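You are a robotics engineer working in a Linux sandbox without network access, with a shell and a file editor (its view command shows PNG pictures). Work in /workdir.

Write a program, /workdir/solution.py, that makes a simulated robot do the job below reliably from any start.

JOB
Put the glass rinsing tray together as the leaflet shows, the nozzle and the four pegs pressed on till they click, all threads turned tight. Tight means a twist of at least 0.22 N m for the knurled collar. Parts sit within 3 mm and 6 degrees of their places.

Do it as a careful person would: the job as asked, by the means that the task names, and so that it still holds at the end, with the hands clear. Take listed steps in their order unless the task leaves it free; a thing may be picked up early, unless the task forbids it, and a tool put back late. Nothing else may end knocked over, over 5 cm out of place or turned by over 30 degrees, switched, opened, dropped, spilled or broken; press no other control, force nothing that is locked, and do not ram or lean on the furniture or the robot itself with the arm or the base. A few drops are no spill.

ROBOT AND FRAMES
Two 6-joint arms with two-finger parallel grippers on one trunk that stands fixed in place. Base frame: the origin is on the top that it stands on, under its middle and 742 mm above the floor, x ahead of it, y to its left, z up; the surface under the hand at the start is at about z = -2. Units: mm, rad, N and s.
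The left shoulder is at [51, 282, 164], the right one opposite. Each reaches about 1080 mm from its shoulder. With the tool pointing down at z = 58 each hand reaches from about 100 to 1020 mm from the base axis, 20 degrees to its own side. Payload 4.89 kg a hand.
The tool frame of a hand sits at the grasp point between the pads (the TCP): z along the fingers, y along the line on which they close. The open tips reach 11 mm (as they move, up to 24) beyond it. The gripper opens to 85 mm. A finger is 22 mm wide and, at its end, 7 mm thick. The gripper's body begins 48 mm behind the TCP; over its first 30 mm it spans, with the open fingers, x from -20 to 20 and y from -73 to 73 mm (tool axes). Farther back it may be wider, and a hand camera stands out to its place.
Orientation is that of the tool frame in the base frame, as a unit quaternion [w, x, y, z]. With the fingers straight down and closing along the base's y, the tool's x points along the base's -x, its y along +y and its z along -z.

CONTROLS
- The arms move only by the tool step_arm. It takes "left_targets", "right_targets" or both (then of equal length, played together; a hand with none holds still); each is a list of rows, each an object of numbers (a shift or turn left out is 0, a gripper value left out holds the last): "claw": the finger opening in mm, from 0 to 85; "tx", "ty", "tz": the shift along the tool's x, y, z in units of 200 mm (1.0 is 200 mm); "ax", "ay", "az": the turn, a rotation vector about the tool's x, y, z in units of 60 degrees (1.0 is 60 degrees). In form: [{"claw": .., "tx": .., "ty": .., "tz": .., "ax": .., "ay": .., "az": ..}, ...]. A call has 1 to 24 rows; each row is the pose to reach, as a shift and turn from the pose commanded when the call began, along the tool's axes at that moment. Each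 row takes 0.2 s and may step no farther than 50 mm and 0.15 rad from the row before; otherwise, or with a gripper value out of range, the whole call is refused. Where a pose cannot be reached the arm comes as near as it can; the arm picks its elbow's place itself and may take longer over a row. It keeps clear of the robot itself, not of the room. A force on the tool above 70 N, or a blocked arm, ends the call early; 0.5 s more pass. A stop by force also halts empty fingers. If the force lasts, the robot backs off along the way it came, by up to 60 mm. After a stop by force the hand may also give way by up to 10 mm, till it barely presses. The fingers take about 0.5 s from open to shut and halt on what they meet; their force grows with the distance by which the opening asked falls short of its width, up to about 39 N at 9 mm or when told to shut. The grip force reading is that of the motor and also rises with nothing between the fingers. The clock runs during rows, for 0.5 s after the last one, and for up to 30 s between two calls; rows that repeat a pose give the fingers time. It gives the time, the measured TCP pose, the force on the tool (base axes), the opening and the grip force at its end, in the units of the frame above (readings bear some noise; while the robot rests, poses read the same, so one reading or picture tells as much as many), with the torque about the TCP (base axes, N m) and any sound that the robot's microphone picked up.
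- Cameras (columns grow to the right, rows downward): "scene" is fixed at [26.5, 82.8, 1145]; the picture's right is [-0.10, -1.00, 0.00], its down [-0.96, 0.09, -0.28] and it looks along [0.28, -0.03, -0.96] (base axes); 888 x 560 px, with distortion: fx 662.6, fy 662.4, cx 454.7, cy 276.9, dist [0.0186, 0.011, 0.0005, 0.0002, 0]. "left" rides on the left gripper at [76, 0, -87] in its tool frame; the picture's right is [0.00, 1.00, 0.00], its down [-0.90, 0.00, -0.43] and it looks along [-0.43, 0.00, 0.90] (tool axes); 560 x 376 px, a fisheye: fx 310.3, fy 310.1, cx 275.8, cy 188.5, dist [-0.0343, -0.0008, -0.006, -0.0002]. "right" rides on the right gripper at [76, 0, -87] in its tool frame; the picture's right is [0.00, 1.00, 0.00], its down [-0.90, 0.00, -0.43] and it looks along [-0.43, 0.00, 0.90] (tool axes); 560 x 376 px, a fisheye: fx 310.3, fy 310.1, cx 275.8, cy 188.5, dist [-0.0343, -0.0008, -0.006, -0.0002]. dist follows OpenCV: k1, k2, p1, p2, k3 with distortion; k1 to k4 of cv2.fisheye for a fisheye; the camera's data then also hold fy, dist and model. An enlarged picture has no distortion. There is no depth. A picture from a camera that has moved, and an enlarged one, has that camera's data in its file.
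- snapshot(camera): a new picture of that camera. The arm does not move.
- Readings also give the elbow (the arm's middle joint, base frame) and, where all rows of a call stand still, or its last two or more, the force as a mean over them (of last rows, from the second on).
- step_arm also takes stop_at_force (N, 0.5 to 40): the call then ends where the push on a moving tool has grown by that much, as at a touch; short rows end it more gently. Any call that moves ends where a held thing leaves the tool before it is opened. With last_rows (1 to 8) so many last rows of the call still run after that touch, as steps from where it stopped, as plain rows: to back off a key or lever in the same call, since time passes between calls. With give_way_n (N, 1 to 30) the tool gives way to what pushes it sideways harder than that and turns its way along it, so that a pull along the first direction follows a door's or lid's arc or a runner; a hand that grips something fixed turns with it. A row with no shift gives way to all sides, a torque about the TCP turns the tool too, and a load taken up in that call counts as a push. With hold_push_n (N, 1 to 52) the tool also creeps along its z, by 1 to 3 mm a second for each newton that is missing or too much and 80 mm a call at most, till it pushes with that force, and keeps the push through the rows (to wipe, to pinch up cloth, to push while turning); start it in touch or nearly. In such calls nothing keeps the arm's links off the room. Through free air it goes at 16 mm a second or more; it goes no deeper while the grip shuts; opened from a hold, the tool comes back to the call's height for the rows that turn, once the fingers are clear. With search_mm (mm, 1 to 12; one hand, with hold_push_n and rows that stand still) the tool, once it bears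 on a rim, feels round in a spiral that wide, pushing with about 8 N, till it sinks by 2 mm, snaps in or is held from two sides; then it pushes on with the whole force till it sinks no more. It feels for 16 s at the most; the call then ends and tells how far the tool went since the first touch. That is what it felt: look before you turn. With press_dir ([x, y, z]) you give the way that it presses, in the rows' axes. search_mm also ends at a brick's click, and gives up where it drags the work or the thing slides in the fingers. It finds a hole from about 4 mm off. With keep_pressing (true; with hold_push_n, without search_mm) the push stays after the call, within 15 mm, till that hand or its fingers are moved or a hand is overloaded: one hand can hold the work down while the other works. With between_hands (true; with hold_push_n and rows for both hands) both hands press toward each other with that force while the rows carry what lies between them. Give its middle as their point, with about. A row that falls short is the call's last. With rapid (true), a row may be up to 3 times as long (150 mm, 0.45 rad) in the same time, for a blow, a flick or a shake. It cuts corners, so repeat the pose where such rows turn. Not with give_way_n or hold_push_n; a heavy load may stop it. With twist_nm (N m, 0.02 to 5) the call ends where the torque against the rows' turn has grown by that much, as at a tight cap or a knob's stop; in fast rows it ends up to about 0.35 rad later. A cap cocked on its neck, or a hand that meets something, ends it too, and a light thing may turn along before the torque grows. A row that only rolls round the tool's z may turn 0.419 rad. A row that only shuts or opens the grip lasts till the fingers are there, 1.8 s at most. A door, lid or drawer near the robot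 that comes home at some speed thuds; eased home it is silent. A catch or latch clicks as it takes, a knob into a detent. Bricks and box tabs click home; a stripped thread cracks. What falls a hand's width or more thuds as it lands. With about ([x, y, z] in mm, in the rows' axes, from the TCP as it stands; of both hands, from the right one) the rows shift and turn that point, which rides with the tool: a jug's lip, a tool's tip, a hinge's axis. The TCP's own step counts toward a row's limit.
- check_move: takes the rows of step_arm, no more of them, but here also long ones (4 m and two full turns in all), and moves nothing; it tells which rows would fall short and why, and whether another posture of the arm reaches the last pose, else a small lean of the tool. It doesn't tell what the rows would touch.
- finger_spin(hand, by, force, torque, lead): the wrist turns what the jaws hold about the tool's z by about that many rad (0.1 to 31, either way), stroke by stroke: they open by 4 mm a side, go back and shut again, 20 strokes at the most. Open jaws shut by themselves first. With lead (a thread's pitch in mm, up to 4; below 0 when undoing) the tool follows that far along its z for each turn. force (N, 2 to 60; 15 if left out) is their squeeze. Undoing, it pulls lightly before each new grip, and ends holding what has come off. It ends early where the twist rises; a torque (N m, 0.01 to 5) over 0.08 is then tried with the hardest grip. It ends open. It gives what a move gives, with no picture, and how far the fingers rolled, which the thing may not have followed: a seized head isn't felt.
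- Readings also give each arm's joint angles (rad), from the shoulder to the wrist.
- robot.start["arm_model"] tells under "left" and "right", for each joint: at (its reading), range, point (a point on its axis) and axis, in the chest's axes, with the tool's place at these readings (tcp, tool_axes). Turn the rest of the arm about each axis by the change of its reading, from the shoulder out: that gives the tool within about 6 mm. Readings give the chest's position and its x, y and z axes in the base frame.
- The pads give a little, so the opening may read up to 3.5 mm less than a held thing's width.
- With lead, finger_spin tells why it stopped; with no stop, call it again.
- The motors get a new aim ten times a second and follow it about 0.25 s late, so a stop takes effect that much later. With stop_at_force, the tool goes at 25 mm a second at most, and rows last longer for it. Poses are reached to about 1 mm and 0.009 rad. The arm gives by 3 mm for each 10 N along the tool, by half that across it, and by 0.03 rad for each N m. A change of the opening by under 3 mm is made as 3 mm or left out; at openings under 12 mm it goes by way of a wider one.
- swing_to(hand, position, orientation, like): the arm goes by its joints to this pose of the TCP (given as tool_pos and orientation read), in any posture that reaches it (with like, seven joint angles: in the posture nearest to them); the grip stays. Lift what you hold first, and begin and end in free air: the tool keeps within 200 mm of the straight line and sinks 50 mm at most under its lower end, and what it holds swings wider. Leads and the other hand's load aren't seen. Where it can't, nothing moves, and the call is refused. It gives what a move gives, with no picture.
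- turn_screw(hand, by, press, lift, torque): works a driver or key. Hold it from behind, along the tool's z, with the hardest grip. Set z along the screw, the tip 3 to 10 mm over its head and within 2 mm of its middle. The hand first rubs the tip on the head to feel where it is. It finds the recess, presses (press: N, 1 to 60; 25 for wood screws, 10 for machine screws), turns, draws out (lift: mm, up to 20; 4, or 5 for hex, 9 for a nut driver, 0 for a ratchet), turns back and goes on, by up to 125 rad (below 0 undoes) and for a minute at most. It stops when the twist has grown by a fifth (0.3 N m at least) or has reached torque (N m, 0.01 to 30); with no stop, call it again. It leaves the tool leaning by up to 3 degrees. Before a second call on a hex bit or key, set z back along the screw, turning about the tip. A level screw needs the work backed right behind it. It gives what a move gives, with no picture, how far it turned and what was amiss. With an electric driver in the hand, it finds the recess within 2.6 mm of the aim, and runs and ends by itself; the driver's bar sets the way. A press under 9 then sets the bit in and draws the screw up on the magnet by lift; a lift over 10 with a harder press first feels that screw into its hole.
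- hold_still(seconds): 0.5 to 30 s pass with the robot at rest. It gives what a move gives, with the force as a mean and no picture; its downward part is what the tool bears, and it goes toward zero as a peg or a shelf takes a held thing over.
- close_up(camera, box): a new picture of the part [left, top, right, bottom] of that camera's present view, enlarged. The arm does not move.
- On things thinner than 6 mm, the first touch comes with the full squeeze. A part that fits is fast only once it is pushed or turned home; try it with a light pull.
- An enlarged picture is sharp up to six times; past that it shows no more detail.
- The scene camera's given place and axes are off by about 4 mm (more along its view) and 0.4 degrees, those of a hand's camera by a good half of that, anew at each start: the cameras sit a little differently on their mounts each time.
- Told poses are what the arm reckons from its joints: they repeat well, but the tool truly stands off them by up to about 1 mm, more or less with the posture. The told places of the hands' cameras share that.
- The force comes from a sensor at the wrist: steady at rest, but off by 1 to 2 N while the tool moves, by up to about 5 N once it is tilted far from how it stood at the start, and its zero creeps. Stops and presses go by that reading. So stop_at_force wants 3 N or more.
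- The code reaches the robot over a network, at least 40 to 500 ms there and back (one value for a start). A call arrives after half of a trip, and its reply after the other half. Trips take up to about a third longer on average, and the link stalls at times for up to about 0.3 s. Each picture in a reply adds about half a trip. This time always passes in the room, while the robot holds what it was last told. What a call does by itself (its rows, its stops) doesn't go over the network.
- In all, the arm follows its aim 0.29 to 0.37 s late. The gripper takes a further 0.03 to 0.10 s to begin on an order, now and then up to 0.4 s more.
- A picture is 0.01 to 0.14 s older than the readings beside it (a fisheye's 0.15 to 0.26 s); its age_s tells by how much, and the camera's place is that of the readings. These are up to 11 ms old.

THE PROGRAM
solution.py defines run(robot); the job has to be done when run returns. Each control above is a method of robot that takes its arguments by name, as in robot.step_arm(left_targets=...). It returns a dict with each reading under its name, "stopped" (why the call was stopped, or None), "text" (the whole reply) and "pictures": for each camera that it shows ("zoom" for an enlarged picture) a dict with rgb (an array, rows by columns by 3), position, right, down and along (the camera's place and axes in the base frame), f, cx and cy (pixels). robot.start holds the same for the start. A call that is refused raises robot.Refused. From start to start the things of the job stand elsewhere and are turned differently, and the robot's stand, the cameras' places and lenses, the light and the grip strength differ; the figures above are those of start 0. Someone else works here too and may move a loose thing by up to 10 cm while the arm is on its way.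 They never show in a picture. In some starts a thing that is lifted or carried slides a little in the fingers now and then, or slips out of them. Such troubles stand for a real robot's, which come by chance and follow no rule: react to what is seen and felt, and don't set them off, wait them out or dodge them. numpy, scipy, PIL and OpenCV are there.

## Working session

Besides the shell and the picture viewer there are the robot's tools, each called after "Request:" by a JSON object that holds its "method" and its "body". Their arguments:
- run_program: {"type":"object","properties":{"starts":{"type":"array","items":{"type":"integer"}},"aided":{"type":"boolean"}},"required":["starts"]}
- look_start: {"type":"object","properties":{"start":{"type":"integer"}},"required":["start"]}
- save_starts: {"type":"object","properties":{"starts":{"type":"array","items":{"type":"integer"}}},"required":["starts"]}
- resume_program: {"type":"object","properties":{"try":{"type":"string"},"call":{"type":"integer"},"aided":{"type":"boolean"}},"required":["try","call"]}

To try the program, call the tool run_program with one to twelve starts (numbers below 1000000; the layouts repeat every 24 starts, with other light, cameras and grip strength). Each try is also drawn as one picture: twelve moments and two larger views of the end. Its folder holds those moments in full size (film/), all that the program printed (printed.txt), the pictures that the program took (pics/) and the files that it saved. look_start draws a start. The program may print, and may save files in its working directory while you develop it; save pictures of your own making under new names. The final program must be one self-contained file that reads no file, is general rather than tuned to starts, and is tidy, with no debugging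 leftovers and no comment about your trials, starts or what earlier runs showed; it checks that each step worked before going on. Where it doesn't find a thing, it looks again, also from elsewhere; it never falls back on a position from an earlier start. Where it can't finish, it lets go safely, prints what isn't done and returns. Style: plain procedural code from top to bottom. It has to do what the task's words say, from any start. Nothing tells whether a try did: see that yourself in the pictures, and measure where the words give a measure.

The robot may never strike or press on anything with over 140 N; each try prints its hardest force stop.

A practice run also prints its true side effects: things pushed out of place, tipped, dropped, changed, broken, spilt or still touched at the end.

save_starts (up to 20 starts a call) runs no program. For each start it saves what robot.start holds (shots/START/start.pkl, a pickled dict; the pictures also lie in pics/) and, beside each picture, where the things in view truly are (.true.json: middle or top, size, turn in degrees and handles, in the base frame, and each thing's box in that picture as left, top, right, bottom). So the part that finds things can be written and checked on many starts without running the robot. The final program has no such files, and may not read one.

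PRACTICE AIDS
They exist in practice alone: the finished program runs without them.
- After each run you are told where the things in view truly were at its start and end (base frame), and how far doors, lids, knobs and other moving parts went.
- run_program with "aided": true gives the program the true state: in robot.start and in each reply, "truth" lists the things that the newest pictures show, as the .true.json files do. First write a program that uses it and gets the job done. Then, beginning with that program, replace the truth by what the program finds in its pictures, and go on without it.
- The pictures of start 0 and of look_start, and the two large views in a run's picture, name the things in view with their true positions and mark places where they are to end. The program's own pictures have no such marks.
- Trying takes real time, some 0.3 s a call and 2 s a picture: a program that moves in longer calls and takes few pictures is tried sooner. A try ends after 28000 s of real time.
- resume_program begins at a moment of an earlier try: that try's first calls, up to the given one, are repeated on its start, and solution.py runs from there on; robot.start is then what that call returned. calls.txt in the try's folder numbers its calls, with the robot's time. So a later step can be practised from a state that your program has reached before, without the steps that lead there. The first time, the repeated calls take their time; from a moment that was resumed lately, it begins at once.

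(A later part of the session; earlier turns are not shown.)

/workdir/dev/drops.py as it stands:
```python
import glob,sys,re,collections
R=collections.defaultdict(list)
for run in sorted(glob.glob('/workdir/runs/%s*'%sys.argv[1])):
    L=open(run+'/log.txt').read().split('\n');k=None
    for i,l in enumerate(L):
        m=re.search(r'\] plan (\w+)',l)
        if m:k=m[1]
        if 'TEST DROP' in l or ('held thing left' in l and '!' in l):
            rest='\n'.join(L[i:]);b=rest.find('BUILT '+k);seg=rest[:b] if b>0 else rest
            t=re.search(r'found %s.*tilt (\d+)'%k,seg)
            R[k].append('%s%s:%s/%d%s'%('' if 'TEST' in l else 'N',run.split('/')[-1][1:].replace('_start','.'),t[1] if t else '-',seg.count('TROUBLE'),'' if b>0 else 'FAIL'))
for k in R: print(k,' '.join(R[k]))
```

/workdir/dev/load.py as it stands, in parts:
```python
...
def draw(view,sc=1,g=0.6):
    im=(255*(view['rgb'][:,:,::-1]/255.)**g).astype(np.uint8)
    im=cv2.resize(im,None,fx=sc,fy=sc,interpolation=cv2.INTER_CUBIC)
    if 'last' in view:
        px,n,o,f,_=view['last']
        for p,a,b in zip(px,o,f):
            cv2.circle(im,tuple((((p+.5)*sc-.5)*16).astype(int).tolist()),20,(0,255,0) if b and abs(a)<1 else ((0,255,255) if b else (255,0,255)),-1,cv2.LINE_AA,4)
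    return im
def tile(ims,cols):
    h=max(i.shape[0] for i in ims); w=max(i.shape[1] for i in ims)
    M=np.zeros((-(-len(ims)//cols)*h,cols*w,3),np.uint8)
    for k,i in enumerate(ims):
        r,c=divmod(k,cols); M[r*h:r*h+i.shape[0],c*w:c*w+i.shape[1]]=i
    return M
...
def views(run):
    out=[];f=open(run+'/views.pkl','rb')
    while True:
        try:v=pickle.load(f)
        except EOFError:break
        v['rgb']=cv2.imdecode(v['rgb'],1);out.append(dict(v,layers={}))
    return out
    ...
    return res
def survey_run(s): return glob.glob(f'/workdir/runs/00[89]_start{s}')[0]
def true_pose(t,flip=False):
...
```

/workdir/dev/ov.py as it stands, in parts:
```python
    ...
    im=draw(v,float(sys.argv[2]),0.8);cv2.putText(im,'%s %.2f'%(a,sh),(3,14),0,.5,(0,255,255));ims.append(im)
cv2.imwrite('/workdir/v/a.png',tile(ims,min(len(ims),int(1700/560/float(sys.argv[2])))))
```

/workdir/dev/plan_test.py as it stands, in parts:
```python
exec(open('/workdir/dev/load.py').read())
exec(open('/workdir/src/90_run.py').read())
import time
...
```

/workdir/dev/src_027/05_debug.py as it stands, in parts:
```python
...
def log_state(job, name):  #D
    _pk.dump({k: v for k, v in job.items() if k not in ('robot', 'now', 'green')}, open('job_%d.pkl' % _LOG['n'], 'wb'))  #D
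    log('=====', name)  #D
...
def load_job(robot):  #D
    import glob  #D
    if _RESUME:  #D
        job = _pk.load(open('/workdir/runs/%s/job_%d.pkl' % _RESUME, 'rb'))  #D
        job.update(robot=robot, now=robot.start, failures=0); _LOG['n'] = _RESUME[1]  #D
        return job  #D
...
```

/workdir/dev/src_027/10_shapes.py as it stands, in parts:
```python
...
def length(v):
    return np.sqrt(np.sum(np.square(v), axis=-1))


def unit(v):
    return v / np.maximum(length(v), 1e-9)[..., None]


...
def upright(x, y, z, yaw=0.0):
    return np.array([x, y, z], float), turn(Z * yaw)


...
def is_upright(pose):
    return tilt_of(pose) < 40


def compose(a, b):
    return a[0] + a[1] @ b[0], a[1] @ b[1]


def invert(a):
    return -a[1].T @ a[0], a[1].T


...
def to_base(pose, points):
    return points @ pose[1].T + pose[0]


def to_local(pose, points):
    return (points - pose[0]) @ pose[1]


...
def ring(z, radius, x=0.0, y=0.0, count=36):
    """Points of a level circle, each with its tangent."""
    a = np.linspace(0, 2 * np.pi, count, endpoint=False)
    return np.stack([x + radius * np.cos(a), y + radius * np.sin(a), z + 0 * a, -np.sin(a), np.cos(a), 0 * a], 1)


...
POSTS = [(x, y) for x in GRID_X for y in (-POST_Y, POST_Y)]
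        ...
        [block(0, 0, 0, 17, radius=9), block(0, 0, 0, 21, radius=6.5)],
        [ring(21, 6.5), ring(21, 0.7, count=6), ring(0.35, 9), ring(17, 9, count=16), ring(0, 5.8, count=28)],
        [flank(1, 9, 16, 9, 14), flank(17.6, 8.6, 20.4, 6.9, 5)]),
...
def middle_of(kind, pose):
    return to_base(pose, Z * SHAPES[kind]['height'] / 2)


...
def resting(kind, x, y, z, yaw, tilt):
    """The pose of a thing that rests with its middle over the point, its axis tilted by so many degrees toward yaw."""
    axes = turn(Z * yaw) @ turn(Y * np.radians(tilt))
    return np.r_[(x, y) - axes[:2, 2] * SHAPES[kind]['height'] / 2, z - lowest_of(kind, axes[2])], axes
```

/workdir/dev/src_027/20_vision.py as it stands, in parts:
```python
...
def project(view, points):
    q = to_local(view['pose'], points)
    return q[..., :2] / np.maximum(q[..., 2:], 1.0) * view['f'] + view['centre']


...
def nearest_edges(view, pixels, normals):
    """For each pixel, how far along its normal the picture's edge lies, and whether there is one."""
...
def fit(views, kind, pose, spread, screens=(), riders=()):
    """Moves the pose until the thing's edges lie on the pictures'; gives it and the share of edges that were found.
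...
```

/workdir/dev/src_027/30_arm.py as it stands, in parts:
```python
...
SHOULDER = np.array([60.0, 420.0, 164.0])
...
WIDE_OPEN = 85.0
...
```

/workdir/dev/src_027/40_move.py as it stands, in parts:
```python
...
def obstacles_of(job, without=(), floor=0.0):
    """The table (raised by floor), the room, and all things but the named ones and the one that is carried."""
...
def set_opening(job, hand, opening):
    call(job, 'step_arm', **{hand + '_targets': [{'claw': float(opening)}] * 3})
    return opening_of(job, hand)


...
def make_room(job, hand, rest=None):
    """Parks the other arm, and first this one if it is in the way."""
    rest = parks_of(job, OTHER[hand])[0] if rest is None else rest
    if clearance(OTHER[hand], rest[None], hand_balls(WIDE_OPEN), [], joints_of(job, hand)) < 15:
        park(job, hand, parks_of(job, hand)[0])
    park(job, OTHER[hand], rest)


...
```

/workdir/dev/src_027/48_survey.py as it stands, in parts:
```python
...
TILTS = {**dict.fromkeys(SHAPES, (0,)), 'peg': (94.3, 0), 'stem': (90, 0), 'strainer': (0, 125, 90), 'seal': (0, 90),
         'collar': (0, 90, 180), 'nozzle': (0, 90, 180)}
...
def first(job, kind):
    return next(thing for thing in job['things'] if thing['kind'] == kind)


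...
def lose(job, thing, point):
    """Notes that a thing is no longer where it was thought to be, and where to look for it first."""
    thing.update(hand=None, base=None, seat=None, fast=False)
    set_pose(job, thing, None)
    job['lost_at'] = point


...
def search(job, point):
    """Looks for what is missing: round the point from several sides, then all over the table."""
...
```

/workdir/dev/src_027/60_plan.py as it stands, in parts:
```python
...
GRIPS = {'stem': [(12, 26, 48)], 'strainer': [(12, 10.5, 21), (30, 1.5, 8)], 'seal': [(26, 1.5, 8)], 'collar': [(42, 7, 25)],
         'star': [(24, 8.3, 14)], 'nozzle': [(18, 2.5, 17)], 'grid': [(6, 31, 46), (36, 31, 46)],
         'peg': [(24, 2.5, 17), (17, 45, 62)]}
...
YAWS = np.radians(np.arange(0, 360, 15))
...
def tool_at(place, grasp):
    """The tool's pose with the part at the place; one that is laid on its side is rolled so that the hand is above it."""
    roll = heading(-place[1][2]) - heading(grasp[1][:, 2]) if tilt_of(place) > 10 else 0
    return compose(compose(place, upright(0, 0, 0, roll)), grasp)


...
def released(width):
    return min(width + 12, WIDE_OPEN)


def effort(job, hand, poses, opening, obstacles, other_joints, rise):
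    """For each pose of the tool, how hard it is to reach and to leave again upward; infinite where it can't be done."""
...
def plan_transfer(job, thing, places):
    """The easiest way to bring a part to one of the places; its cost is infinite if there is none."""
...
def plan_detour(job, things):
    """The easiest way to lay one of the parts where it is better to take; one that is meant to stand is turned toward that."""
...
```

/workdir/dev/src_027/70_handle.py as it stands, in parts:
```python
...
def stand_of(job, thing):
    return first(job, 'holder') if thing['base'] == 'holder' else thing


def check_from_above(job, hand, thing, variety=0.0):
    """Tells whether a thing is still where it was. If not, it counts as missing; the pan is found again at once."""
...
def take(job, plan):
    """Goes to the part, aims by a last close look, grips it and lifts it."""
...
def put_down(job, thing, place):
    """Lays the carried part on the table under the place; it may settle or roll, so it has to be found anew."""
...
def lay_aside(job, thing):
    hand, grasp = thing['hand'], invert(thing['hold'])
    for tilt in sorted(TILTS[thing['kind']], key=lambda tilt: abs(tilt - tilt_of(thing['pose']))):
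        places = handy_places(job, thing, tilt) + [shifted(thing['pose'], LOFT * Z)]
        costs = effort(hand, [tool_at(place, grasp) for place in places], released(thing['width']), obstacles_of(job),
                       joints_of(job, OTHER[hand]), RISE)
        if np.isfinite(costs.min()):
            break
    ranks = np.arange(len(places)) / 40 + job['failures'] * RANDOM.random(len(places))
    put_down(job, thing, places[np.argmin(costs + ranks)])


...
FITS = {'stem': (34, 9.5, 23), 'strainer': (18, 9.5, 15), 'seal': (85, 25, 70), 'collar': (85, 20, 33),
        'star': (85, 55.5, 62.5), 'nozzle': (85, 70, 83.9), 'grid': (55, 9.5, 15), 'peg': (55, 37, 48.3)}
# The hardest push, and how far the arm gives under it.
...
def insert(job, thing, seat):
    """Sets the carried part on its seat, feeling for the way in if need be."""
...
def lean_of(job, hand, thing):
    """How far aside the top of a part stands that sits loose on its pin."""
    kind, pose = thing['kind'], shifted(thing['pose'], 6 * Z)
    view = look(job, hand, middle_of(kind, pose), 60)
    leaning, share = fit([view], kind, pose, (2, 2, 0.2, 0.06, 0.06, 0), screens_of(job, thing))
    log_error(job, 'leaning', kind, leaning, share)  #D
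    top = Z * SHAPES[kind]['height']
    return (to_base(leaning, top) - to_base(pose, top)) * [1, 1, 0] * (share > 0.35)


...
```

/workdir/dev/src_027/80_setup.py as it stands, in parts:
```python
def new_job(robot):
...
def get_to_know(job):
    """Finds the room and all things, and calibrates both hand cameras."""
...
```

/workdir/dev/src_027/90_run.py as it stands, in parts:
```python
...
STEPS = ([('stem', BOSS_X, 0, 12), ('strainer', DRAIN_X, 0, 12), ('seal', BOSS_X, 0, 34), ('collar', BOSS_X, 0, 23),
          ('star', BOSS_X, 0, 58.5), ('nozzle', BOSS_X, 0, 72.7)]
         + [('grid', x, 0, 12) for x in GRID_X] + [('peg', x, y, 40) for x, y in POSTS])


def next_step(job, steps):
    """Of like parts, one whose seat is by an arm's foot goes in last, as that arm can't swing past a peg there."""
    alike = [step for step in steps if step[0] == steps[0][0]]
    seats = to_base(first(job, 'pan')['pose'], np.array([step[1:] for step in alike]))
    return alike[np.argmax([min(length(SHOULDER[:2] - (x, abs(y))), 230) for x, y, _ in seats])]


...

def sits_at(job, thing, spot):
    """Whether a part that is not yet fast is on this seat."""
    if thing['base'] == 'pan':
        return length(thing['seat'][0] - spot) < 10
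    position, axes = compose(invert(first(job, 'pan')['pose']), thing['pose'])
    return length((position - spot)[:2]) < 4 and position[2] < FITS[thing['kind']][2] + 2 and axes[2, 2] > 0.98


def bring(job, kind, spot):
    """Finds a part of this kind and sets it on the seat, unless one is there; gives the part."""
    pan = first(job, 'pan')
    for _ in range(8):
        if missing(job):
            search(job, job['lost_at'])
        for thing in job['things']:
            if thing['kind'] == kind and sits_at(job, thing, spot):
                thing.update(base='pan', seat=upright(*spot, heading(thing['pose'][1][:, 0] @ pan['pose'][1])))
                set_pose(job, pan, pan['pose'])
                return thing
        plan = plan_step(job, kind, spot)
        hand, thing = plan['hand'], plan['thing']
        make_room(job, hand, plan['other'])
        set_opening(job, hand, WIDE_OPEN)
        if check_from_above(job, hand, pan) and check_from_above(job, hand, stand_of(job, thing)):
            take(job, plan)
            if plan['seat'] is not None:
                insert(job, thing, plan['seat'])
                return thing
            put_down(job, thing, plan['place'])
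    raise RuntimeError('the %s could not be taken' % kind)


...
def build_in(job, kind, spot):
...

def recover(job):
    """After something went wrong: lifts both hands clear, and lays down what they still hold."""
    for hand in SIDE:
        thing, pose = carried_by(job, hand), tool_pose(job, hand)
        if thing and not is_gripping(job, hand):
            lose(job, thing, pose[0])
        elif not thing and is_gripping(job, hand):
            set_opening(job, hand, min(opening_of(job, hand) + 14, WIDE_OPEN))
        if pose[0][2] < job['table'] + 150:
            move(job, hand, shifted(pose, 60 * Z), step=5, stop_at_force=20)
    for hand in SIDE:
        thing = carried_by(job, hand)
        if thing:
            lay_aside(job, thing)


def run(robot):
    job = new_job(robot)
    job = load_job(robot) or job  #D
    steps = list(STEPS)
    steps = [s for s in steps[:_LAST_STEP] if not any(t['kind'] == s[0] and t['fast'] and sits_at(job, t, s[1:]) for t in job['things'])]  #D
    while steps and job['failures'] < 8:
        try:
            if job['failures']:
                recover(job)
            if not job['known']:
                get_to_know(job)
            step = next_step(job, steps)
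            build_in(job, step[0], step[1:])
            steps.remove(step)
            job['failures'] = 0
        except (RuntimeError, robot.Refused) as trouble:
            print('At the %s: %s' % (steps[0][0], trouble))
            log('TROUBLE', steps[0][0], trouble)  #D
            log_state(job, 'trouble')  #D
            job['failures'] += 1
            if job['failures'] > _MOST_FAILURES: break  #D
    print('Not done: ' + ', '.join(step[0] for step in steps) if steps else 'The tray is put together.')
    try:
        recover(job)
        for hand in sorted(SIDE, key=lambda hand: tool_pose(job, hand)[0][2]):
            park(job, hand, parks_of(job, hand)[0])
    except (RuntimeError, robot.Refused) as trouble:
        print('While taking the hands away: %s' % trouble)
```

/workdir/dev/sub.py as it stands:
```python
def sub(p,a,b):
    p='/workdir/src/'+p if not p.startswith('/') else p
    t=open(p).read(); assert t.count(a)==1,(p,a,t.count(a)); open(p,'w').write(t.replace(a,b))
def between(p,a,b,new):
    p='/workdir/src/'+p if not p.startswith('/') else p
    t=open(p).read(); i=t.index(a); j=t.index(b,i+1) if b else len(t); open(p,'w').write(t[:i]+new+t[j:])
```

```bash
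cd /workdir && ls runs | tail -8; grep -n "examined\|found\|TROUBLE\|TEST\|confirm nozzle\|held nozzle\|lowered nozzle\|felt" runs/027_start114*/log.txt | cut -c1-260 | tail -50
```

```text
026_start109
026_start118
027_start101
027_start111
027_start114
027_start116
027_start133
027_start98
63:[117 v36 150s] found seal [580.57, -105.95, -1.74] ax[0.0, 0.0, 1.0] yaw-165.0 0.97 False ERR [-0.4, 0.0, -0.6] tilt 0 yaw -148.0
64:[117 v36 150s] found grid [492.76, 521.14, -1.74] ax[0.0, 0.0, 1.0] yaw6.5 0.97 False ERR [-0.2, -0.9, 0.3] tilt 0 yaw -174.0
65:[117 v36 150s] found holder [395.87, -227.45, -1.74] ax[0.0, 0.0, 1.0] yaw-21.3 0.96 False ERR [-1.1, -0.4, 0.3] tilt 0 yaw -112.0
66:[117 v36 150s] found grid [270.16, 581.02, -1.74] ax[0.0, 0.0, 1.0] yaw79.7 0.94 False ERR [0.2, -1.0, 0.3] tilt 0 yaw 80.0
67:[117 v36 150s] found nozzle [361.61, 392.95, -1.74] ax[0.0, 0.0, 1.0] yaw139.8 0.93 False ERR [-0.4, -1.0, -0.2] tilt 0 yaw 74.0
68:[117 v36 150s] found strainer [425.76, 279.93, -1.74] ax[0.0, 0.0, 1.0] yaw0.0 0.91 False ERR [-0.2, -1.1, -0.2] tilt 0 yaw 124.0
69:[117 v36 150s] found collar [450.06, -25.56, -1.74] ax[0.0, 0.0, 1.0] yaw0.0 0.88 False ERR [0.1, 0.4, -0.2] tilt 0 yaw -180.0
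70:[117 v36 150s] found peg [495.59, -306.56, 11.5] ax[0.061, 0.995, -0.075] yaw-93.5 0.83 False ERR [-0.2, -0.2, 0.8] tilt 94 yaw 176.0
71:[117 v36 150s] found peg [341.12, -178.57, 11.5] ax[0.215, 0.974, -0.075] yaw-102.4 0.81 False ERR [-0.2, -1.0, 0.8] tilt 94 yaw 167.0
72:[117 v36 151s] found peg [266.21, -263.2, 11.5] ax[-0.968, 0.239, -0.075] yaw-13.9 0.76 False ERR [-1.2, -0.7, 0.8] tilt 94 yaw -104.0
73:[117 v36 151s] found peg [462.2, -154.29, 11.5] ax[-0.963, 0.258, -0.075] yaw-15.0 0.74 False ERR [0.0, -0.1, 0.8] tilt 94 yaw -105.0
144:[192 v53 234s] TROUBLE seal the seal is no longer where it was
162:[217 v59 265s] examined seal [555.87, -149.84, 2.41] 3 [((0, False), np.float64(0.87)), ((90, False), np.float64(0.22))]
163:[217 v59 265s] found seal [556.18, -149.68, -1.74] ax[0.0, 0.0, 1.0] yaw140.9 0.87 False ERR [0.2, 0.3, -0.6] tilt 0 yaw -149.0
355:[408 v79 647s] confirm nozzle [361.43, 393.18, -1.74] ax[0.0, 0.0, 1.0] yaw139.8 0.9 moved [-0.18, 0.23, 0.0] ERR [-0.6, -0.8, -0.2] tilt 0 yaw 74.0
358:[412 v80 651s] confirm nozzle [361.48, 393.55, -1.74] ax[0.0, 0.0, 1.0] yaw139.8 0.92 moved [0.05, 0.37, 0.0] ERR [-0.5, -0.4, -0.2] tilt 0 yaw 74.0
364:[417 v80 656s] TEST DROP nozzle [361.95, 393.79, 48.16] ax[-0.002, -0.0, 1.0] yaw139.8
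365:[417 v80 656s] TROUBLE nozzle the nozzle has slipped
376:[434 v84 688s] examined nozzle [395.91, 405.11, 8.76] 3 [((0, False), np.float64(0.64)), ((180, False), np.float64(0.63)), ((90, False), np.float64(0.38))]
377:[434 v84 688s] found nozzle [396.4, 404.27, -1.74] ax[0.0, 0.0, 1.0] yaw156.2 0.64 False ERR [0.4, -0.7, -0.2] tilt 180 yaw 108.0
383:[441 v86 700s] confirm nozzle [394.65, 406.25, -1.74] ax[0.0, 0.0, 1.0] yaw156.2 0.54 moved [-1.75, 1.98, 0.0] ERR [-1.3, 1.3, -0.2] tilt 180 yaw 108.0
386:[445 v87 704s] confirm nozzle [397.71, 405.96, -1.74] ax[0.0, 0.0, 1.0] yaw156.2 0.56 moved [3.06, -0.29, 0.0] ERR [1.7, 1.0, -0.2] tilt 180 yaw 108.0
393:[454 v89 716s] held nozzle [275.39, 241.65, 107.86] ax[-0.002, 0.0, 1.0] yaw123.7 0.54 ERR [1.4, -0.4, 0.4] tilt 180 yaw 75.0
397:[456 v89 719s] lowered nozzle [96.29, -0.94, 84.2]
400:[457 v89 759s] felt nozzle [96.26, -2.26, 84.4]
404:[463 v91 766s] held nozzle [275.63, 241.46, 109.16] ax[0.0, 0.0, 1.0] yaw123.4 0.48 ERR [1.6, -0.5, -0.3] tilt 180 yaw 75.0
408:[465 v91 770s] lowered nozzle [96.27, -0.68, 83.1]
411:[466 v91 813s] felt nozzle [96.37, -1.62, 83.2]
436:[489 v92 858s] TROUBLE nozzle the nozzle does not go home
445:[497 v93 868s] TROUBLE nozzle the nozzle is not on its seat
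457:[515 v97 936s] examined nozzle [237.71, 239.59, 61.51] 3 [((90, True), np.float64(0.45)), ((0, True), np.float64(0.17)), ((180, True), np.float64(0.17)), ((30, True), np.float64(0.15))]
467:[532 v101 1019s] examined nozzle [236.54, 251.99, 29.22] 3 [((90, True), np.float64(0.22)), ((30, True), np.float64(0.16)), ((180, True), np.float64(0.09)), ((0, True), np.float64(0.08))]
481:[553 v105 1106s] examined nozzle [238.67, 251.38, 59.19] 3 [((90, True), np.float64(0.38)), ((60, True), np.float64(0.3)), ((180, True), np.float64(0.11)), ((30, True), np.float64(0.11))]
513:[634 v130 1288s] examined nozzle [245.76, 242.16, 59.08] 3 [((0, True), np.float64(0.55)), ((180, True), np.float64(0.32)), ((90, True), np.float64(0.3)), ((120, True), np.float64(0.17))]
514:[634 v130 1288s] found nozzle [236.99, 254.31, 10.42] ax[-0.014, -0.001, 1.0] yaw65.1 0.55 True ERR [-0.2, 0.3, -0.1] tilt 0 yaw 81.0
519:[634 v130 1294s] TROUBLE nozzle no hand can bring the nozzle
528:[649 v134 1372s] examined nozzle [240.84, 226.93, 66.89] 3 [((0, True), np.float64(0.58)), ((90, True), np.float64(0.51)), ((120, True), np.float64(0.28)), ((60, True), np.float64(0.22))]
529:[649 v134 1372s] found nozzle [236.91, 253.97, 9.91] ax[-0.011, 0.007, 1.0] yaw67.1 0.58 True ERR [-0.2, 0.0, -0.6] tilt 0 yaw 81.0
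534:[649 v134 1378s] TROUBLE nozzle no hand can bring the nozzle
546:[667 v138 1458s] examined nozzle [234.3, 253.13, 26.35] 3 [((0, True), np.float64(0.48)), ((180, True), np.float64(0.4)), ((90, True), np.float64(0.32)), ((60, True), np.float64(0.24))]
554:[682 v142 1527s] examined nozzle [240.75, 256.74, 48.41] 3 [((0, True), np.float64(0.44)), ((90, True), np.float64(0.35)), ((150, True), np.float64(0.15)), ((60, True), np.float64(0.07))]
568:[703 v146 1615s] examined nozzle [238.79, 253.17, 48.14] 3 [((90, True), np.float64(0.3)), ((60, True), np.float64(0.17)), ((120, True), np.float64(0.11)), ((0, True), np.float64(-0.08))]
599:[783 v171 1802s] examined nozzle [247.14, 242.66, 59.68] 3 [((90, True), np.float64(0.36)), ((0, True), np.float64(0.26)), ((120, True), np.float64(0.21)), ((60, True), np.float64(0.19))]
600:[783 v171 1802s] TROUBLE nozzle the nozzle was not found
611:[800 v175 1877s] examined nozzle [234.7, 251.79, 23.57] 3 [((0, True), np.float64(0.56)), ((180, True), np.float64(0.38)), ((90, True), np.float64(0.36)), ((120, True), np.float64(0.25))]
612:[800 v175 1877s] found nozzle [237.08, 254.3, 10.64] ax[-0.009, -0.005, 1.0] yaw76.8 0.56 True ERR [-0.0, 0.3, 0.1] tilt 0 yaw 81.0
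617:[800 v175 1882s] TROUBLE nozzle no hand can bring the nozzle
629:[818 v179 1959s] examined nozzle [237.07, 253.13, 30.27] 3 [((0, True), np.float64(0.58)), ((180, True), np.float64(0.4)), ((120, True), np.float64(0.32)), ((90, True), np.float64(0.28))]
630:[818 v179 1959s] found nozzle [237.14, 254.34, 10.4] ax[-0.011, 0.001, 1.0] yaw65.6 0.58 True ERR [0.0, 0.3, -0.1] tilt 0 yaw 81.0
635:[818 v179 1965s] TROUBLE nozzle no hand can bring the nozzle
```

```bash
cd /workdir && python3 - <<'E'
exec(open('dev/sub.py').read())
sub('70_handle.py',"costs = effort(hand, [tool_at(place, grasp) for place in places], released(thing['width']), obstacles_of(job),\n                       joints_of","costs = effort(job, hand, [tool_at(place, grasp) for place in places], released(thing['width']), obstacles_of(job),\n                       joints_of")
E
cat > /tmp/n.py <<'E'
exec(open('/workdir/dev/load.py').read())
ims=[]
def go(run,ns,p):
    V=views('/workdir/runs/'+run)
    for n in ns:
        v=V[n-1];q,sh=fit([v],'nozzle',p,(.7,.7,.3,0,0,.01))
        c=project(v,middle_of('nozzle',q));r=19*v['f']/length(q[0]-v['pose'][0]);sc=180/r
        for k in (0,1):
            w=dict(v)
            if k==0: w.pop('last')
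            im=draw(w,sc,0.8);im=cv2.getRectSubPix(im,(360,360),tuple((c*sc).tolist()));cv2.putText(im,'v%d %.2f'%(n,sh),(3,14),0,.5,(0,255,255));ims.append(im)
        print(n,round(sh,2),end='; ')
go('027_start114',[82,83,84,86,87],resting('nozzle',396.2,404.6,-1.74,0,180))
go('027_start114',[79],resting('nozzle',361.4,393.2,-1.74,0,0))
cv2.imwrite('/workdir/v/a.png',tile(ims,4))
E
OMP_NUM_THREADS=1 python3 /tmp/n.py
```

```text
82 0.69; 83 0.79; 84 0.42; 86 0.77; 87 0.94; 79 0.91; 
```

View /workdir/v/a.png

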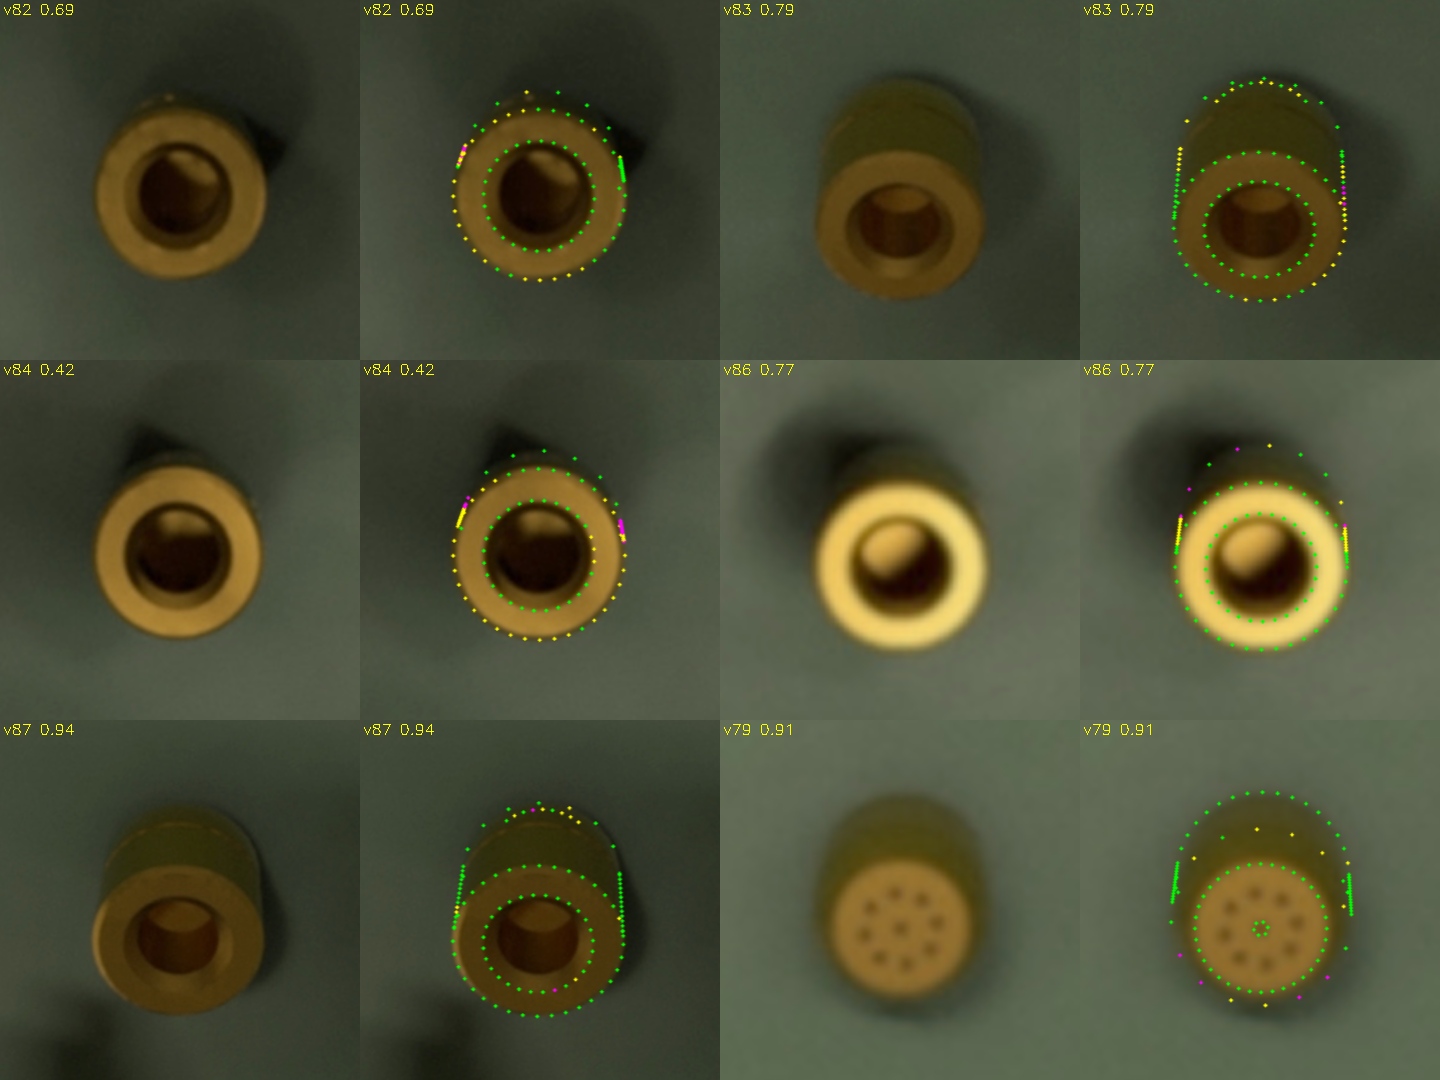

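```bash
cd /workdir && cat dev/ex_test.py; cat > /tmp/r.py <<'E'
exec(open('/workdir/dev/load.py').read())
def go(run,ns,p):
    V=views('/workdir/runs/'+run)
    for n in ns:
        v=V[n-1];q,sh=fit([v],'nozzle',p,(.7,.7,.3,0,0,.01));out=[]
        for z,r in ((0,8.7),(0,5.7),(1.5,4.3)):
            R=ring(z,r,count=72);px=project(v,to_base(q,R[:,:3]));p2=project(v,to_base(q,ring(z,r+1,count=72)[:,:3]))
            nr=unit(p2-px);o,f=nearest_edges(v,px,nr);o=o/length(p2-px)
            a=np.linspace(0,2*np.pi,72,endpoint=False);A=np.c_[np.ones(72),np.cos(a),np.sin(a)]
            c=np.linalg.lstsq(A[f],o[f],rcond=None)[0];out.append((round(r+c[0],2),round(float(length(c[1:])),2),int(f.sum())))
        print(n,round(sh,2),*[tuple(map(float,o)) for o in out])
go('027_start114',[82,83,84,86,87],resting('nozzle',396.2,404.6,-1.74,0,180))
E
OMP_NUM_THREADS=1 python3 /tmp/r.py; grep -l "examined nozzle" runs/*/log.txt
```

```text
"""Replays the recorded examine looks offline."""
exec(open('/workdir/dev/load.py').read())
import re,time,os
from multiprocessing import Pool
cv2.setNumThreads(1)
def one(run):
    L=open(run+'/log.txt').read().split('\n');V=None;out=[]
    for l in L:
        m=re.match(r'\[(\d+) v(\d+) \d+s\] examined (\w+)',l)
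        if not m or (KIND and m[3] not in KIND): continue
        if ONLY and m[2] not in ONLY: continue
        V=V or views(run);n,v,k=int(m[1]),int(m[2]),m[3]
        js=[int(f.split('_')[-1][:-4]) for f in glob.glob(run+'/job_*.pkl')]
        job=pickle.load(open(run+'/job_%d.pkl'%max(j for j in js if j<=n),'rb'))
        W=V[v-3:v];T=[t for t in W[-1]['truth'] or [] if NAMES.get(t['name'])==k]
        allT=truths(V[max(v-8,0):v])
        for t in job['things']: 
            if t['hand']: t.update(hand=None,pose=None,seat=None,base=None)
        mine=[t for t in job['things'] if t['kind']==k and not t['fast']]
        if k in('peg','grid'):
            for t in mine:
                if t['pose'] is not None and not any(length(middle_of(k,t['pose'])-x['centre'])<6 for x in T): t['pose']=None
        else: mine[0].update(pose=None,seat=None,base=None)
        th=next((t for t in mine if t['pose'] is None),None)
        if th is None: continue
        t0=time.time();mid=np.array(eval(re.search(r'examined \w+ (\[.*?\])',l)[1]));S=[s for s in sightings(job,W,th,True) if length((middle_of(k,s['pose'])-mid)[:2])<50]
        def err(s):
            if not T: return 999,999,0
            t=min(T,key=lambda t:length(middle_of(k,s['pose'])-t['centre']));return length(middle_of(k,s['pose'])-t['centre']),abs(tilt_of(s['pose'])-t['tilt']),t['tilt']
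        S.sort(key=lambda s:-s['merit'])
        good=[s for s in S if err(s)[0]<3.5 and err(s)[1]<10];bad=[s for s in S if err(s)[0]>=3.5 or err(s)[1]>=10]
        f=lambda s:'%.2f%s d%.1f a%.0f t%.0f'%(s[0]['merit'],'T' if s[0]['askew'] else 'F',*err(s[0])) if s else '-'
        out.append('%s v%d %s good %s | bad %s %.0fs'%(run.split('/')[-1].replace('start',''),v,k,f(good),f(bad),time.time()-t0))
    return out
KIND=sys.argv[2] if len(sys.argv)>2 else ''
ONLY=sys.argv[3:]
if __name__=='__main__':
    for r in Pool(2).imap(one,sorted(glob.glob('/workdir/runs/%s*'%sys.argv[1]))):
        for l in r: print(l,flush=True)
82 0.69 (8.64, 0.22, 72.0) (5.71, 0.09, 72.0) (4.34, 0.03, 71.0)
83 0.79 (8.76, 0.31, 72.0) (5.76, 0.14, 70.0) (4.32, 0.15, 64.0)
84 0.42 (8.59, 0.23, 72.0) (5.69, 0.12, 72.0) (4.34, 0.11, 60.0)
86 0.77 (8.62, 0.07, 72.0) (5.54, 0.13, 72.0) (5.2, 1.05, 41.0)
87 0.94 (8.64, 0.17, 59.0) (5.77, 0.08, 65.0) (4.35, 0.11, 70.0)
runs/021_start53/log.txt
runs/021_start61/log.txt
runs/021_start71/log.txt
runs/022_start51/log.txt
runs/022_start73/log.txt
runs/024_start78/log.txt
runs/024_start94/log.txt
runs/026_start109/log.txt
runs/026_start118/log.txt
runs/027_start101/log.txt
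runs/027_start111/log.txt
runs/027_start114/log.txt
runs/027_start116/log.txt
runs/027_start98/log.txt
```

```bash
cd /workdir && (OMP_NUM_THREADS=1 python3 dev/ex_test.py 02 nozzle > /tmp/ex_old.txt; python3 - <<'E'
exec(open('dev/sub.py').read())
sub('10_shapes.py',"[ring(21, 6.5), ring(21, 0.7, count=6), ring(0.35, 9), ring(17, 9, count=16), ring(0, 5.8, count=28)],",
"[ring(21, 6.5), ring(21, 0.7, count=6), ring(0.15, 8.8), ring(17, 9, count=16), ring(0, 5.7, count=28),\n         ring(1.5, 4.35, count=28)],")
E
OMP_NUM_THREADS=1 python3 dev/ex_test.py 02 nozzle > /tmp/ex_new.txt; paste -d'\n' /tmp/ex_old.txt /tmp/ex_new.txt | awk 'NR%2{a=$0;next}{sub(/^[^ ]+ [^ ]+ nozzle/,"",$0);print a"  ==> "$0}' | sed 's/nozzle //; s/ [0-9]*s//g')
```

```text
Still running in the background as job /tmp/bash_jobs.1000/2856fde370a1 (pid 12163).
```

```bash
cd /workdir; wc -l /tmp/ex_old.txt /tmp/ex_new.txt; cat /tmp/bash_jobs.1000/2856fde370a1/stdout; for r in 020 021 022 023 024 025; do python3 dev/drops.py $r; done 2>&1 | cut -c1-200 | grep -i "peg" | head -70
```

```text
  49 /tmp/ex_old.txt
  14 /tmp/ex_new.txt
  63 total
peg N20.60:94/1
peg 21.53:94/1 21.53:94/1 21.53:94/1 21.53:94/1 21.71:94/4 21.71:94/1
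peg 22.48:94/1 22.48:94/1 22.48:94/1 22.51:94/1 22.51:94/1 22.51:94/1 22.73:94/1 22.73:94/1 N22.73:94/1 22.74:94/1 22.74:94/1 22.77:94/1 22.77:94/3 N22.77:94/2 22.77:94/1 22.77:94/1
peg N24.86:94/1 N24.92:94/1
```

```bash
cd /workdir && sleep 500; python3 - <<'E'
exec(open('dev/sub.py').read())
between('90_run.py','def next_step','def sits_at','''def steps_left(job):
    return [step for step in STEPS
            if not any(thing['kind'] == step[0] and thing['fast'] and sits_at(job, thing, step[1:]) for thing in job['things'])]


def next_step(job):
    """Of like parts, one whose seat is by an arm's foot goes in last, as that arm can't swing past a peg there."""
    steps = steps_left(job)
    alike = [step for step in steps if step[0] == steps[0][0]]
    seats = to_base(first(job, 'pan')['pose'], np.array([step[1:] for step in alike]))
    return alike[np.argmax([min(length(SHOULDER[:2] - (x, abs(y))), 230) for x, y, _ in seats])]


def fallen_into_pan(job):
    return [thing for thing in job['things'] if thing['kind'] in GRIPS and thing['base'] is None
            and np.all(np.abs(to_local(first(job, 'pan')['pose'], middle_of(thing['kind'], thing['pose']))[:2]) < (160, 80))]


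def plan_step(job, kind, spot):
    """Picks a part, first one that has fallen into the pan, and the way to bring it to the seat or to lay it down better."""
    pan = first(job, 'pan')['pose']
    loose = [thing for thing in job['things'] if thing['kind'] == kind and thing['base'] != 'pan']
    for things in filter(None, (fallen_into_pan(job)[:1], loose)):
        yaws = YAWS[::{'grid': 12, 'star': 4}.get(kind, 1)] if things[0]['kind'] == kind else []
        places = [compose(pan, upright(*spot, yaw)) for yaw in yaws]
        plan = min((plan_transfer(job, thing, places) for thing in things), key=lambda plan: plan['cost'])
        toppled = TILTS[kind][0] == 0 and not is_upright(things[0]['pose'])
        if toppled or plan['cost'] > (7 + job['failures'] if kind == 'peg' else 30) or plan['width'] != GRIPS[kind][0][0]:
            detour = plan_detour(job, things)
            if np.isfinite(detour['cost']):
                return detour
        if np.isfinite(plan['cost']):
            return dict(plan, seat=compose(invert(pan), plan['place']))
    lose(job, loose[0], loose[0]['pose'][0])
    raise RuntimeError('no hand can bring the %s' % kind)


''')
sub('90_run.py','''def bring(job, kind, spot):''','''def fetch(job, plan):
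    """Takes the plan's part if it and the pan are still where they were; tells whether they are."""
    hand = plan['hand']
    make_room(job, hand, plan['other'])
    set_opening(job, hand, WIDE_OPEN)
    in_place = all(check_from_above(job, hand, thing) for thing in (first(job, 'pan'), stand_of(job, plan['thing'])))
    if in_place:
        take(job, plan)
    return in_place


def bring(job, kind, spot):''')
between('90_run.py',"        hand, thing = plan['hand'], plan['thing']\n","    raise RuntimeError('the %s could not be taken'",'''        if fetch(job, plan):
            if plan['seat'] is not None:
                insert(job, plan['thing'], plan['seat'])
                return plan['thing']
            put_down(job, plan['thing'], plan['place'])
''')
between('90_run.py','def run(robot)',"    try:\n        recover(job)\n        for hand",'''def uncover_nozzle(job):
    """A nozzle that was lost by the star may have rolled under it: lifts the star off again."""
    star = first(job, 'star')
    if star['fast'] and first(job, 'nozzle')['pose'] is None and length((job['lost_at'] - star['pose'][0])[:2]) < 150:
        plan = plan_detour(job, [star])
        if np.isfinite(plan['cost']) and fetch(job, plan):
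            put_down(job, star, plan['place'])


def run(robot):
    job = new_job(robot)
    job = load_job(robot) or job  #D
    del STEPS[_LAST_STEP:]  #D
    for _ in range(MOST_TRIES):
        if not steps_left(job) or job['failures'] == MOST_FAILURES_IN_A_ROW:
            break
        try:
            if job['failures']:
                recover(job)
            if job['failures'] > 2:
                uncover_nozzle(job)
            if not job['known']:
                get_to_know(job)
            step = next_step(job)
            build_in(job, step[0], step[1:])
            job['failures'] = 0
        except (RuntimeError, robot.Refused) as trouble:
            print('At the %s: %s' % (steps_left(job)[0][0], trouble))
            log('TROUBLE', steps_left(job)[0][0], trouble)  #D
            log_state(job, 'trouble')  #D
            job['failures'] += 1
            if job['failures'] > _MOST_FAILURES: break  #D
    print('Not done: ' + ', '.join(step[0] for step in steps_left(job)) if steps_left(job) else 'The tray is put together.')
''')
sub('90_run.py',"for x, y in POSTS])\n","for x, y in POSTS])\nMOST_TRIES, MOST_FAILURES_IN_A_ROW = 50, 8\n")
E
cat dev/sub.py; cat /tmp/bash_jobs.1000/2856fde370a1/stdout
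```

```text
def sub(p,a,b):
    p='/workdir/src/'+p if not p.startswith('/') else p
    t=open(p).read(); assert t.count(a)==1,(p,a,t.count(a)); open(p,'w').write(t.replace(a,b))
def between(p,a,b,new):
    p='/workdir/src/'+p if not p.startswith('/') else p
    t=open(p).read(); i=t.index(a); j=t.index(b,i+1) if b else len(t); open(p,'w').write(t[:i]+new+t[j:])
```

```bash
cd /workdir; grep -h "leaning peg\|pressed peg" runs/02[2-7]*/log.txt | python3 -c "
import sys,re,numpy as np
L=sys.stdin.read().split('\n');R=[]
for a,b in zip(L,L[1:]):
    if 'leaning' in a and 'pressed' in b:
        m=re.search(r'ax(\[.*?\]) yaw\S+ (\S+) ERR (\[.*?\]) tilt (\d+)',a)
        if not m: continue
        s=eval(re.findall(r'\[[^\[\]]*\]',b)[-1]);R.append((round(float(np.hypot(*s[:2])),1),float(m[2]),m[3],int(m[4]),'True' in b))
R.sort()
print(len(R));print(*R[-25:],sep='\n');print(np.percentile([r[1] for r in R],[0,5,25,50,75]))
"; grep -h "lowered nozzle\|felt nozzle" runs/02[0-7]*/log.txt | sed 's/.*\] \(lowered\|felt\) nozzle .*, \(.*\)\]/\2/' | sort -n | tr '\n' ' '
```

```text
111
(4.3, 0.92, '[-0.9, -0.7, 1.5]', 5, False)
(4.4, 0.62, '[1.5, -0.2, 2.0]', 3, False)
(4.4, 0.87, '[0.6, 1.0, 0.2]', 5, True)
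(4.5, 0.85, '[0.6, 1.3, 0.5]', 5, False)
(4.6, 0.89, '[-0.2, -0.1, -0.1]', 3, True)
(4.7, 0.83, '[-0.2, 0.0, -0.5]', 5, True)
(5.0, 0.88, '[-0.2, -0.6, 0.4]', 4, False)
(5.0, 0.92, '[-1.4, -1.4, 0.3]', 5, True)
(5.1, 0.87, '[-0.4, -1.6, 0.7]', 6, False)
(5.3, 0.86, '[-1.3, 0.7, 1.4]', 3, True)
(5.4, 0.85, '[0.9, -0.2, 1.3]', 4, True)
(5.6, 0.69, '[-2.2, -1.0, 5.6]', 3, True)
(5.8, 0.69, '[-0.8, -3.5, 5.4]', 3, True)
(5.8, 0.74, '[0.2, -0.6, -0.2]', 5, True)
(6.1, 0.66, '[1.8, 0.8, 4.6]', 3, True)
(6.2, 0.74, '[1.2, -1.0, 2.7]', 4, False)
(6.2, 0.76, '[-0.4, -1.4, 1.1]', 4, False)
(6.2, 0.8, '[-0.2, 0.0, 0.8]', 5, True)
(6.3, 0.85, '[-0.9, -0.2, 1.2]', 4, True)
(6.4, 0.82, '[-0.1, -0.3, 1.9]', 5, True)
(6.8, 0.87, '[-1.2, 0.7, 0.7]', 5, True)
(7.0, 0.59, '[2.2, -0.7, 4.4]', 4, True)
(7.0, 0.88, '[0.7, -0.2, 1.7]', 5, True)
(7.4, 0.86, '[-0.6, 0.5, 2.1]', 5, False)
(12.0, 0.64, '[6.1, 0.6, 1.0]', 0, False)
[0.49  0.655 0.805 0.85  0.885]
78.67 78.68 78.81 78.84 79.33 79.41 79.43 79.5 79.64 79.72 79.83 79.85 79.91 79.91 80.09 80.2 80.22 80.32 80.33 80.38 80.39 80.4 80.5 80.54 80.57 80.65 80.72 80.77 80.79 80.8 80.82 80.82 80.83 80.83 80.86 81.16 81.24 81.31 81.49 81.58 81.63 81.96 83.1 83.2 84.2 84.4 84.43 84.53 84.62 84.72 87.58 87.59 
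```

```bash
cd /workdir && python3 - <<'E'
exec(open('dev/sub.py').read())
sub('70_handle.py',"(85, 70, 83.9)","(85, 70, 83)")
sub('70_handle.py','''    return (to_base(leaning, top) - to_base(pose, top)) * [1, 1, 0] * (share > 0.35)''','''    aside = (to_base(leaning, top) - to_base(pose, top)) * [1, 1, 0]
    return aside if share > 0.35 and length(aside) < 8.5 else np.zeros(3)''')
E
sleep 200; wc -l /tmp/ex_new.txt; cat /tmp/bash_jobs.1000/2856fde370a1/stdout
```

```text
14 /tmp/ex_new.txt
```

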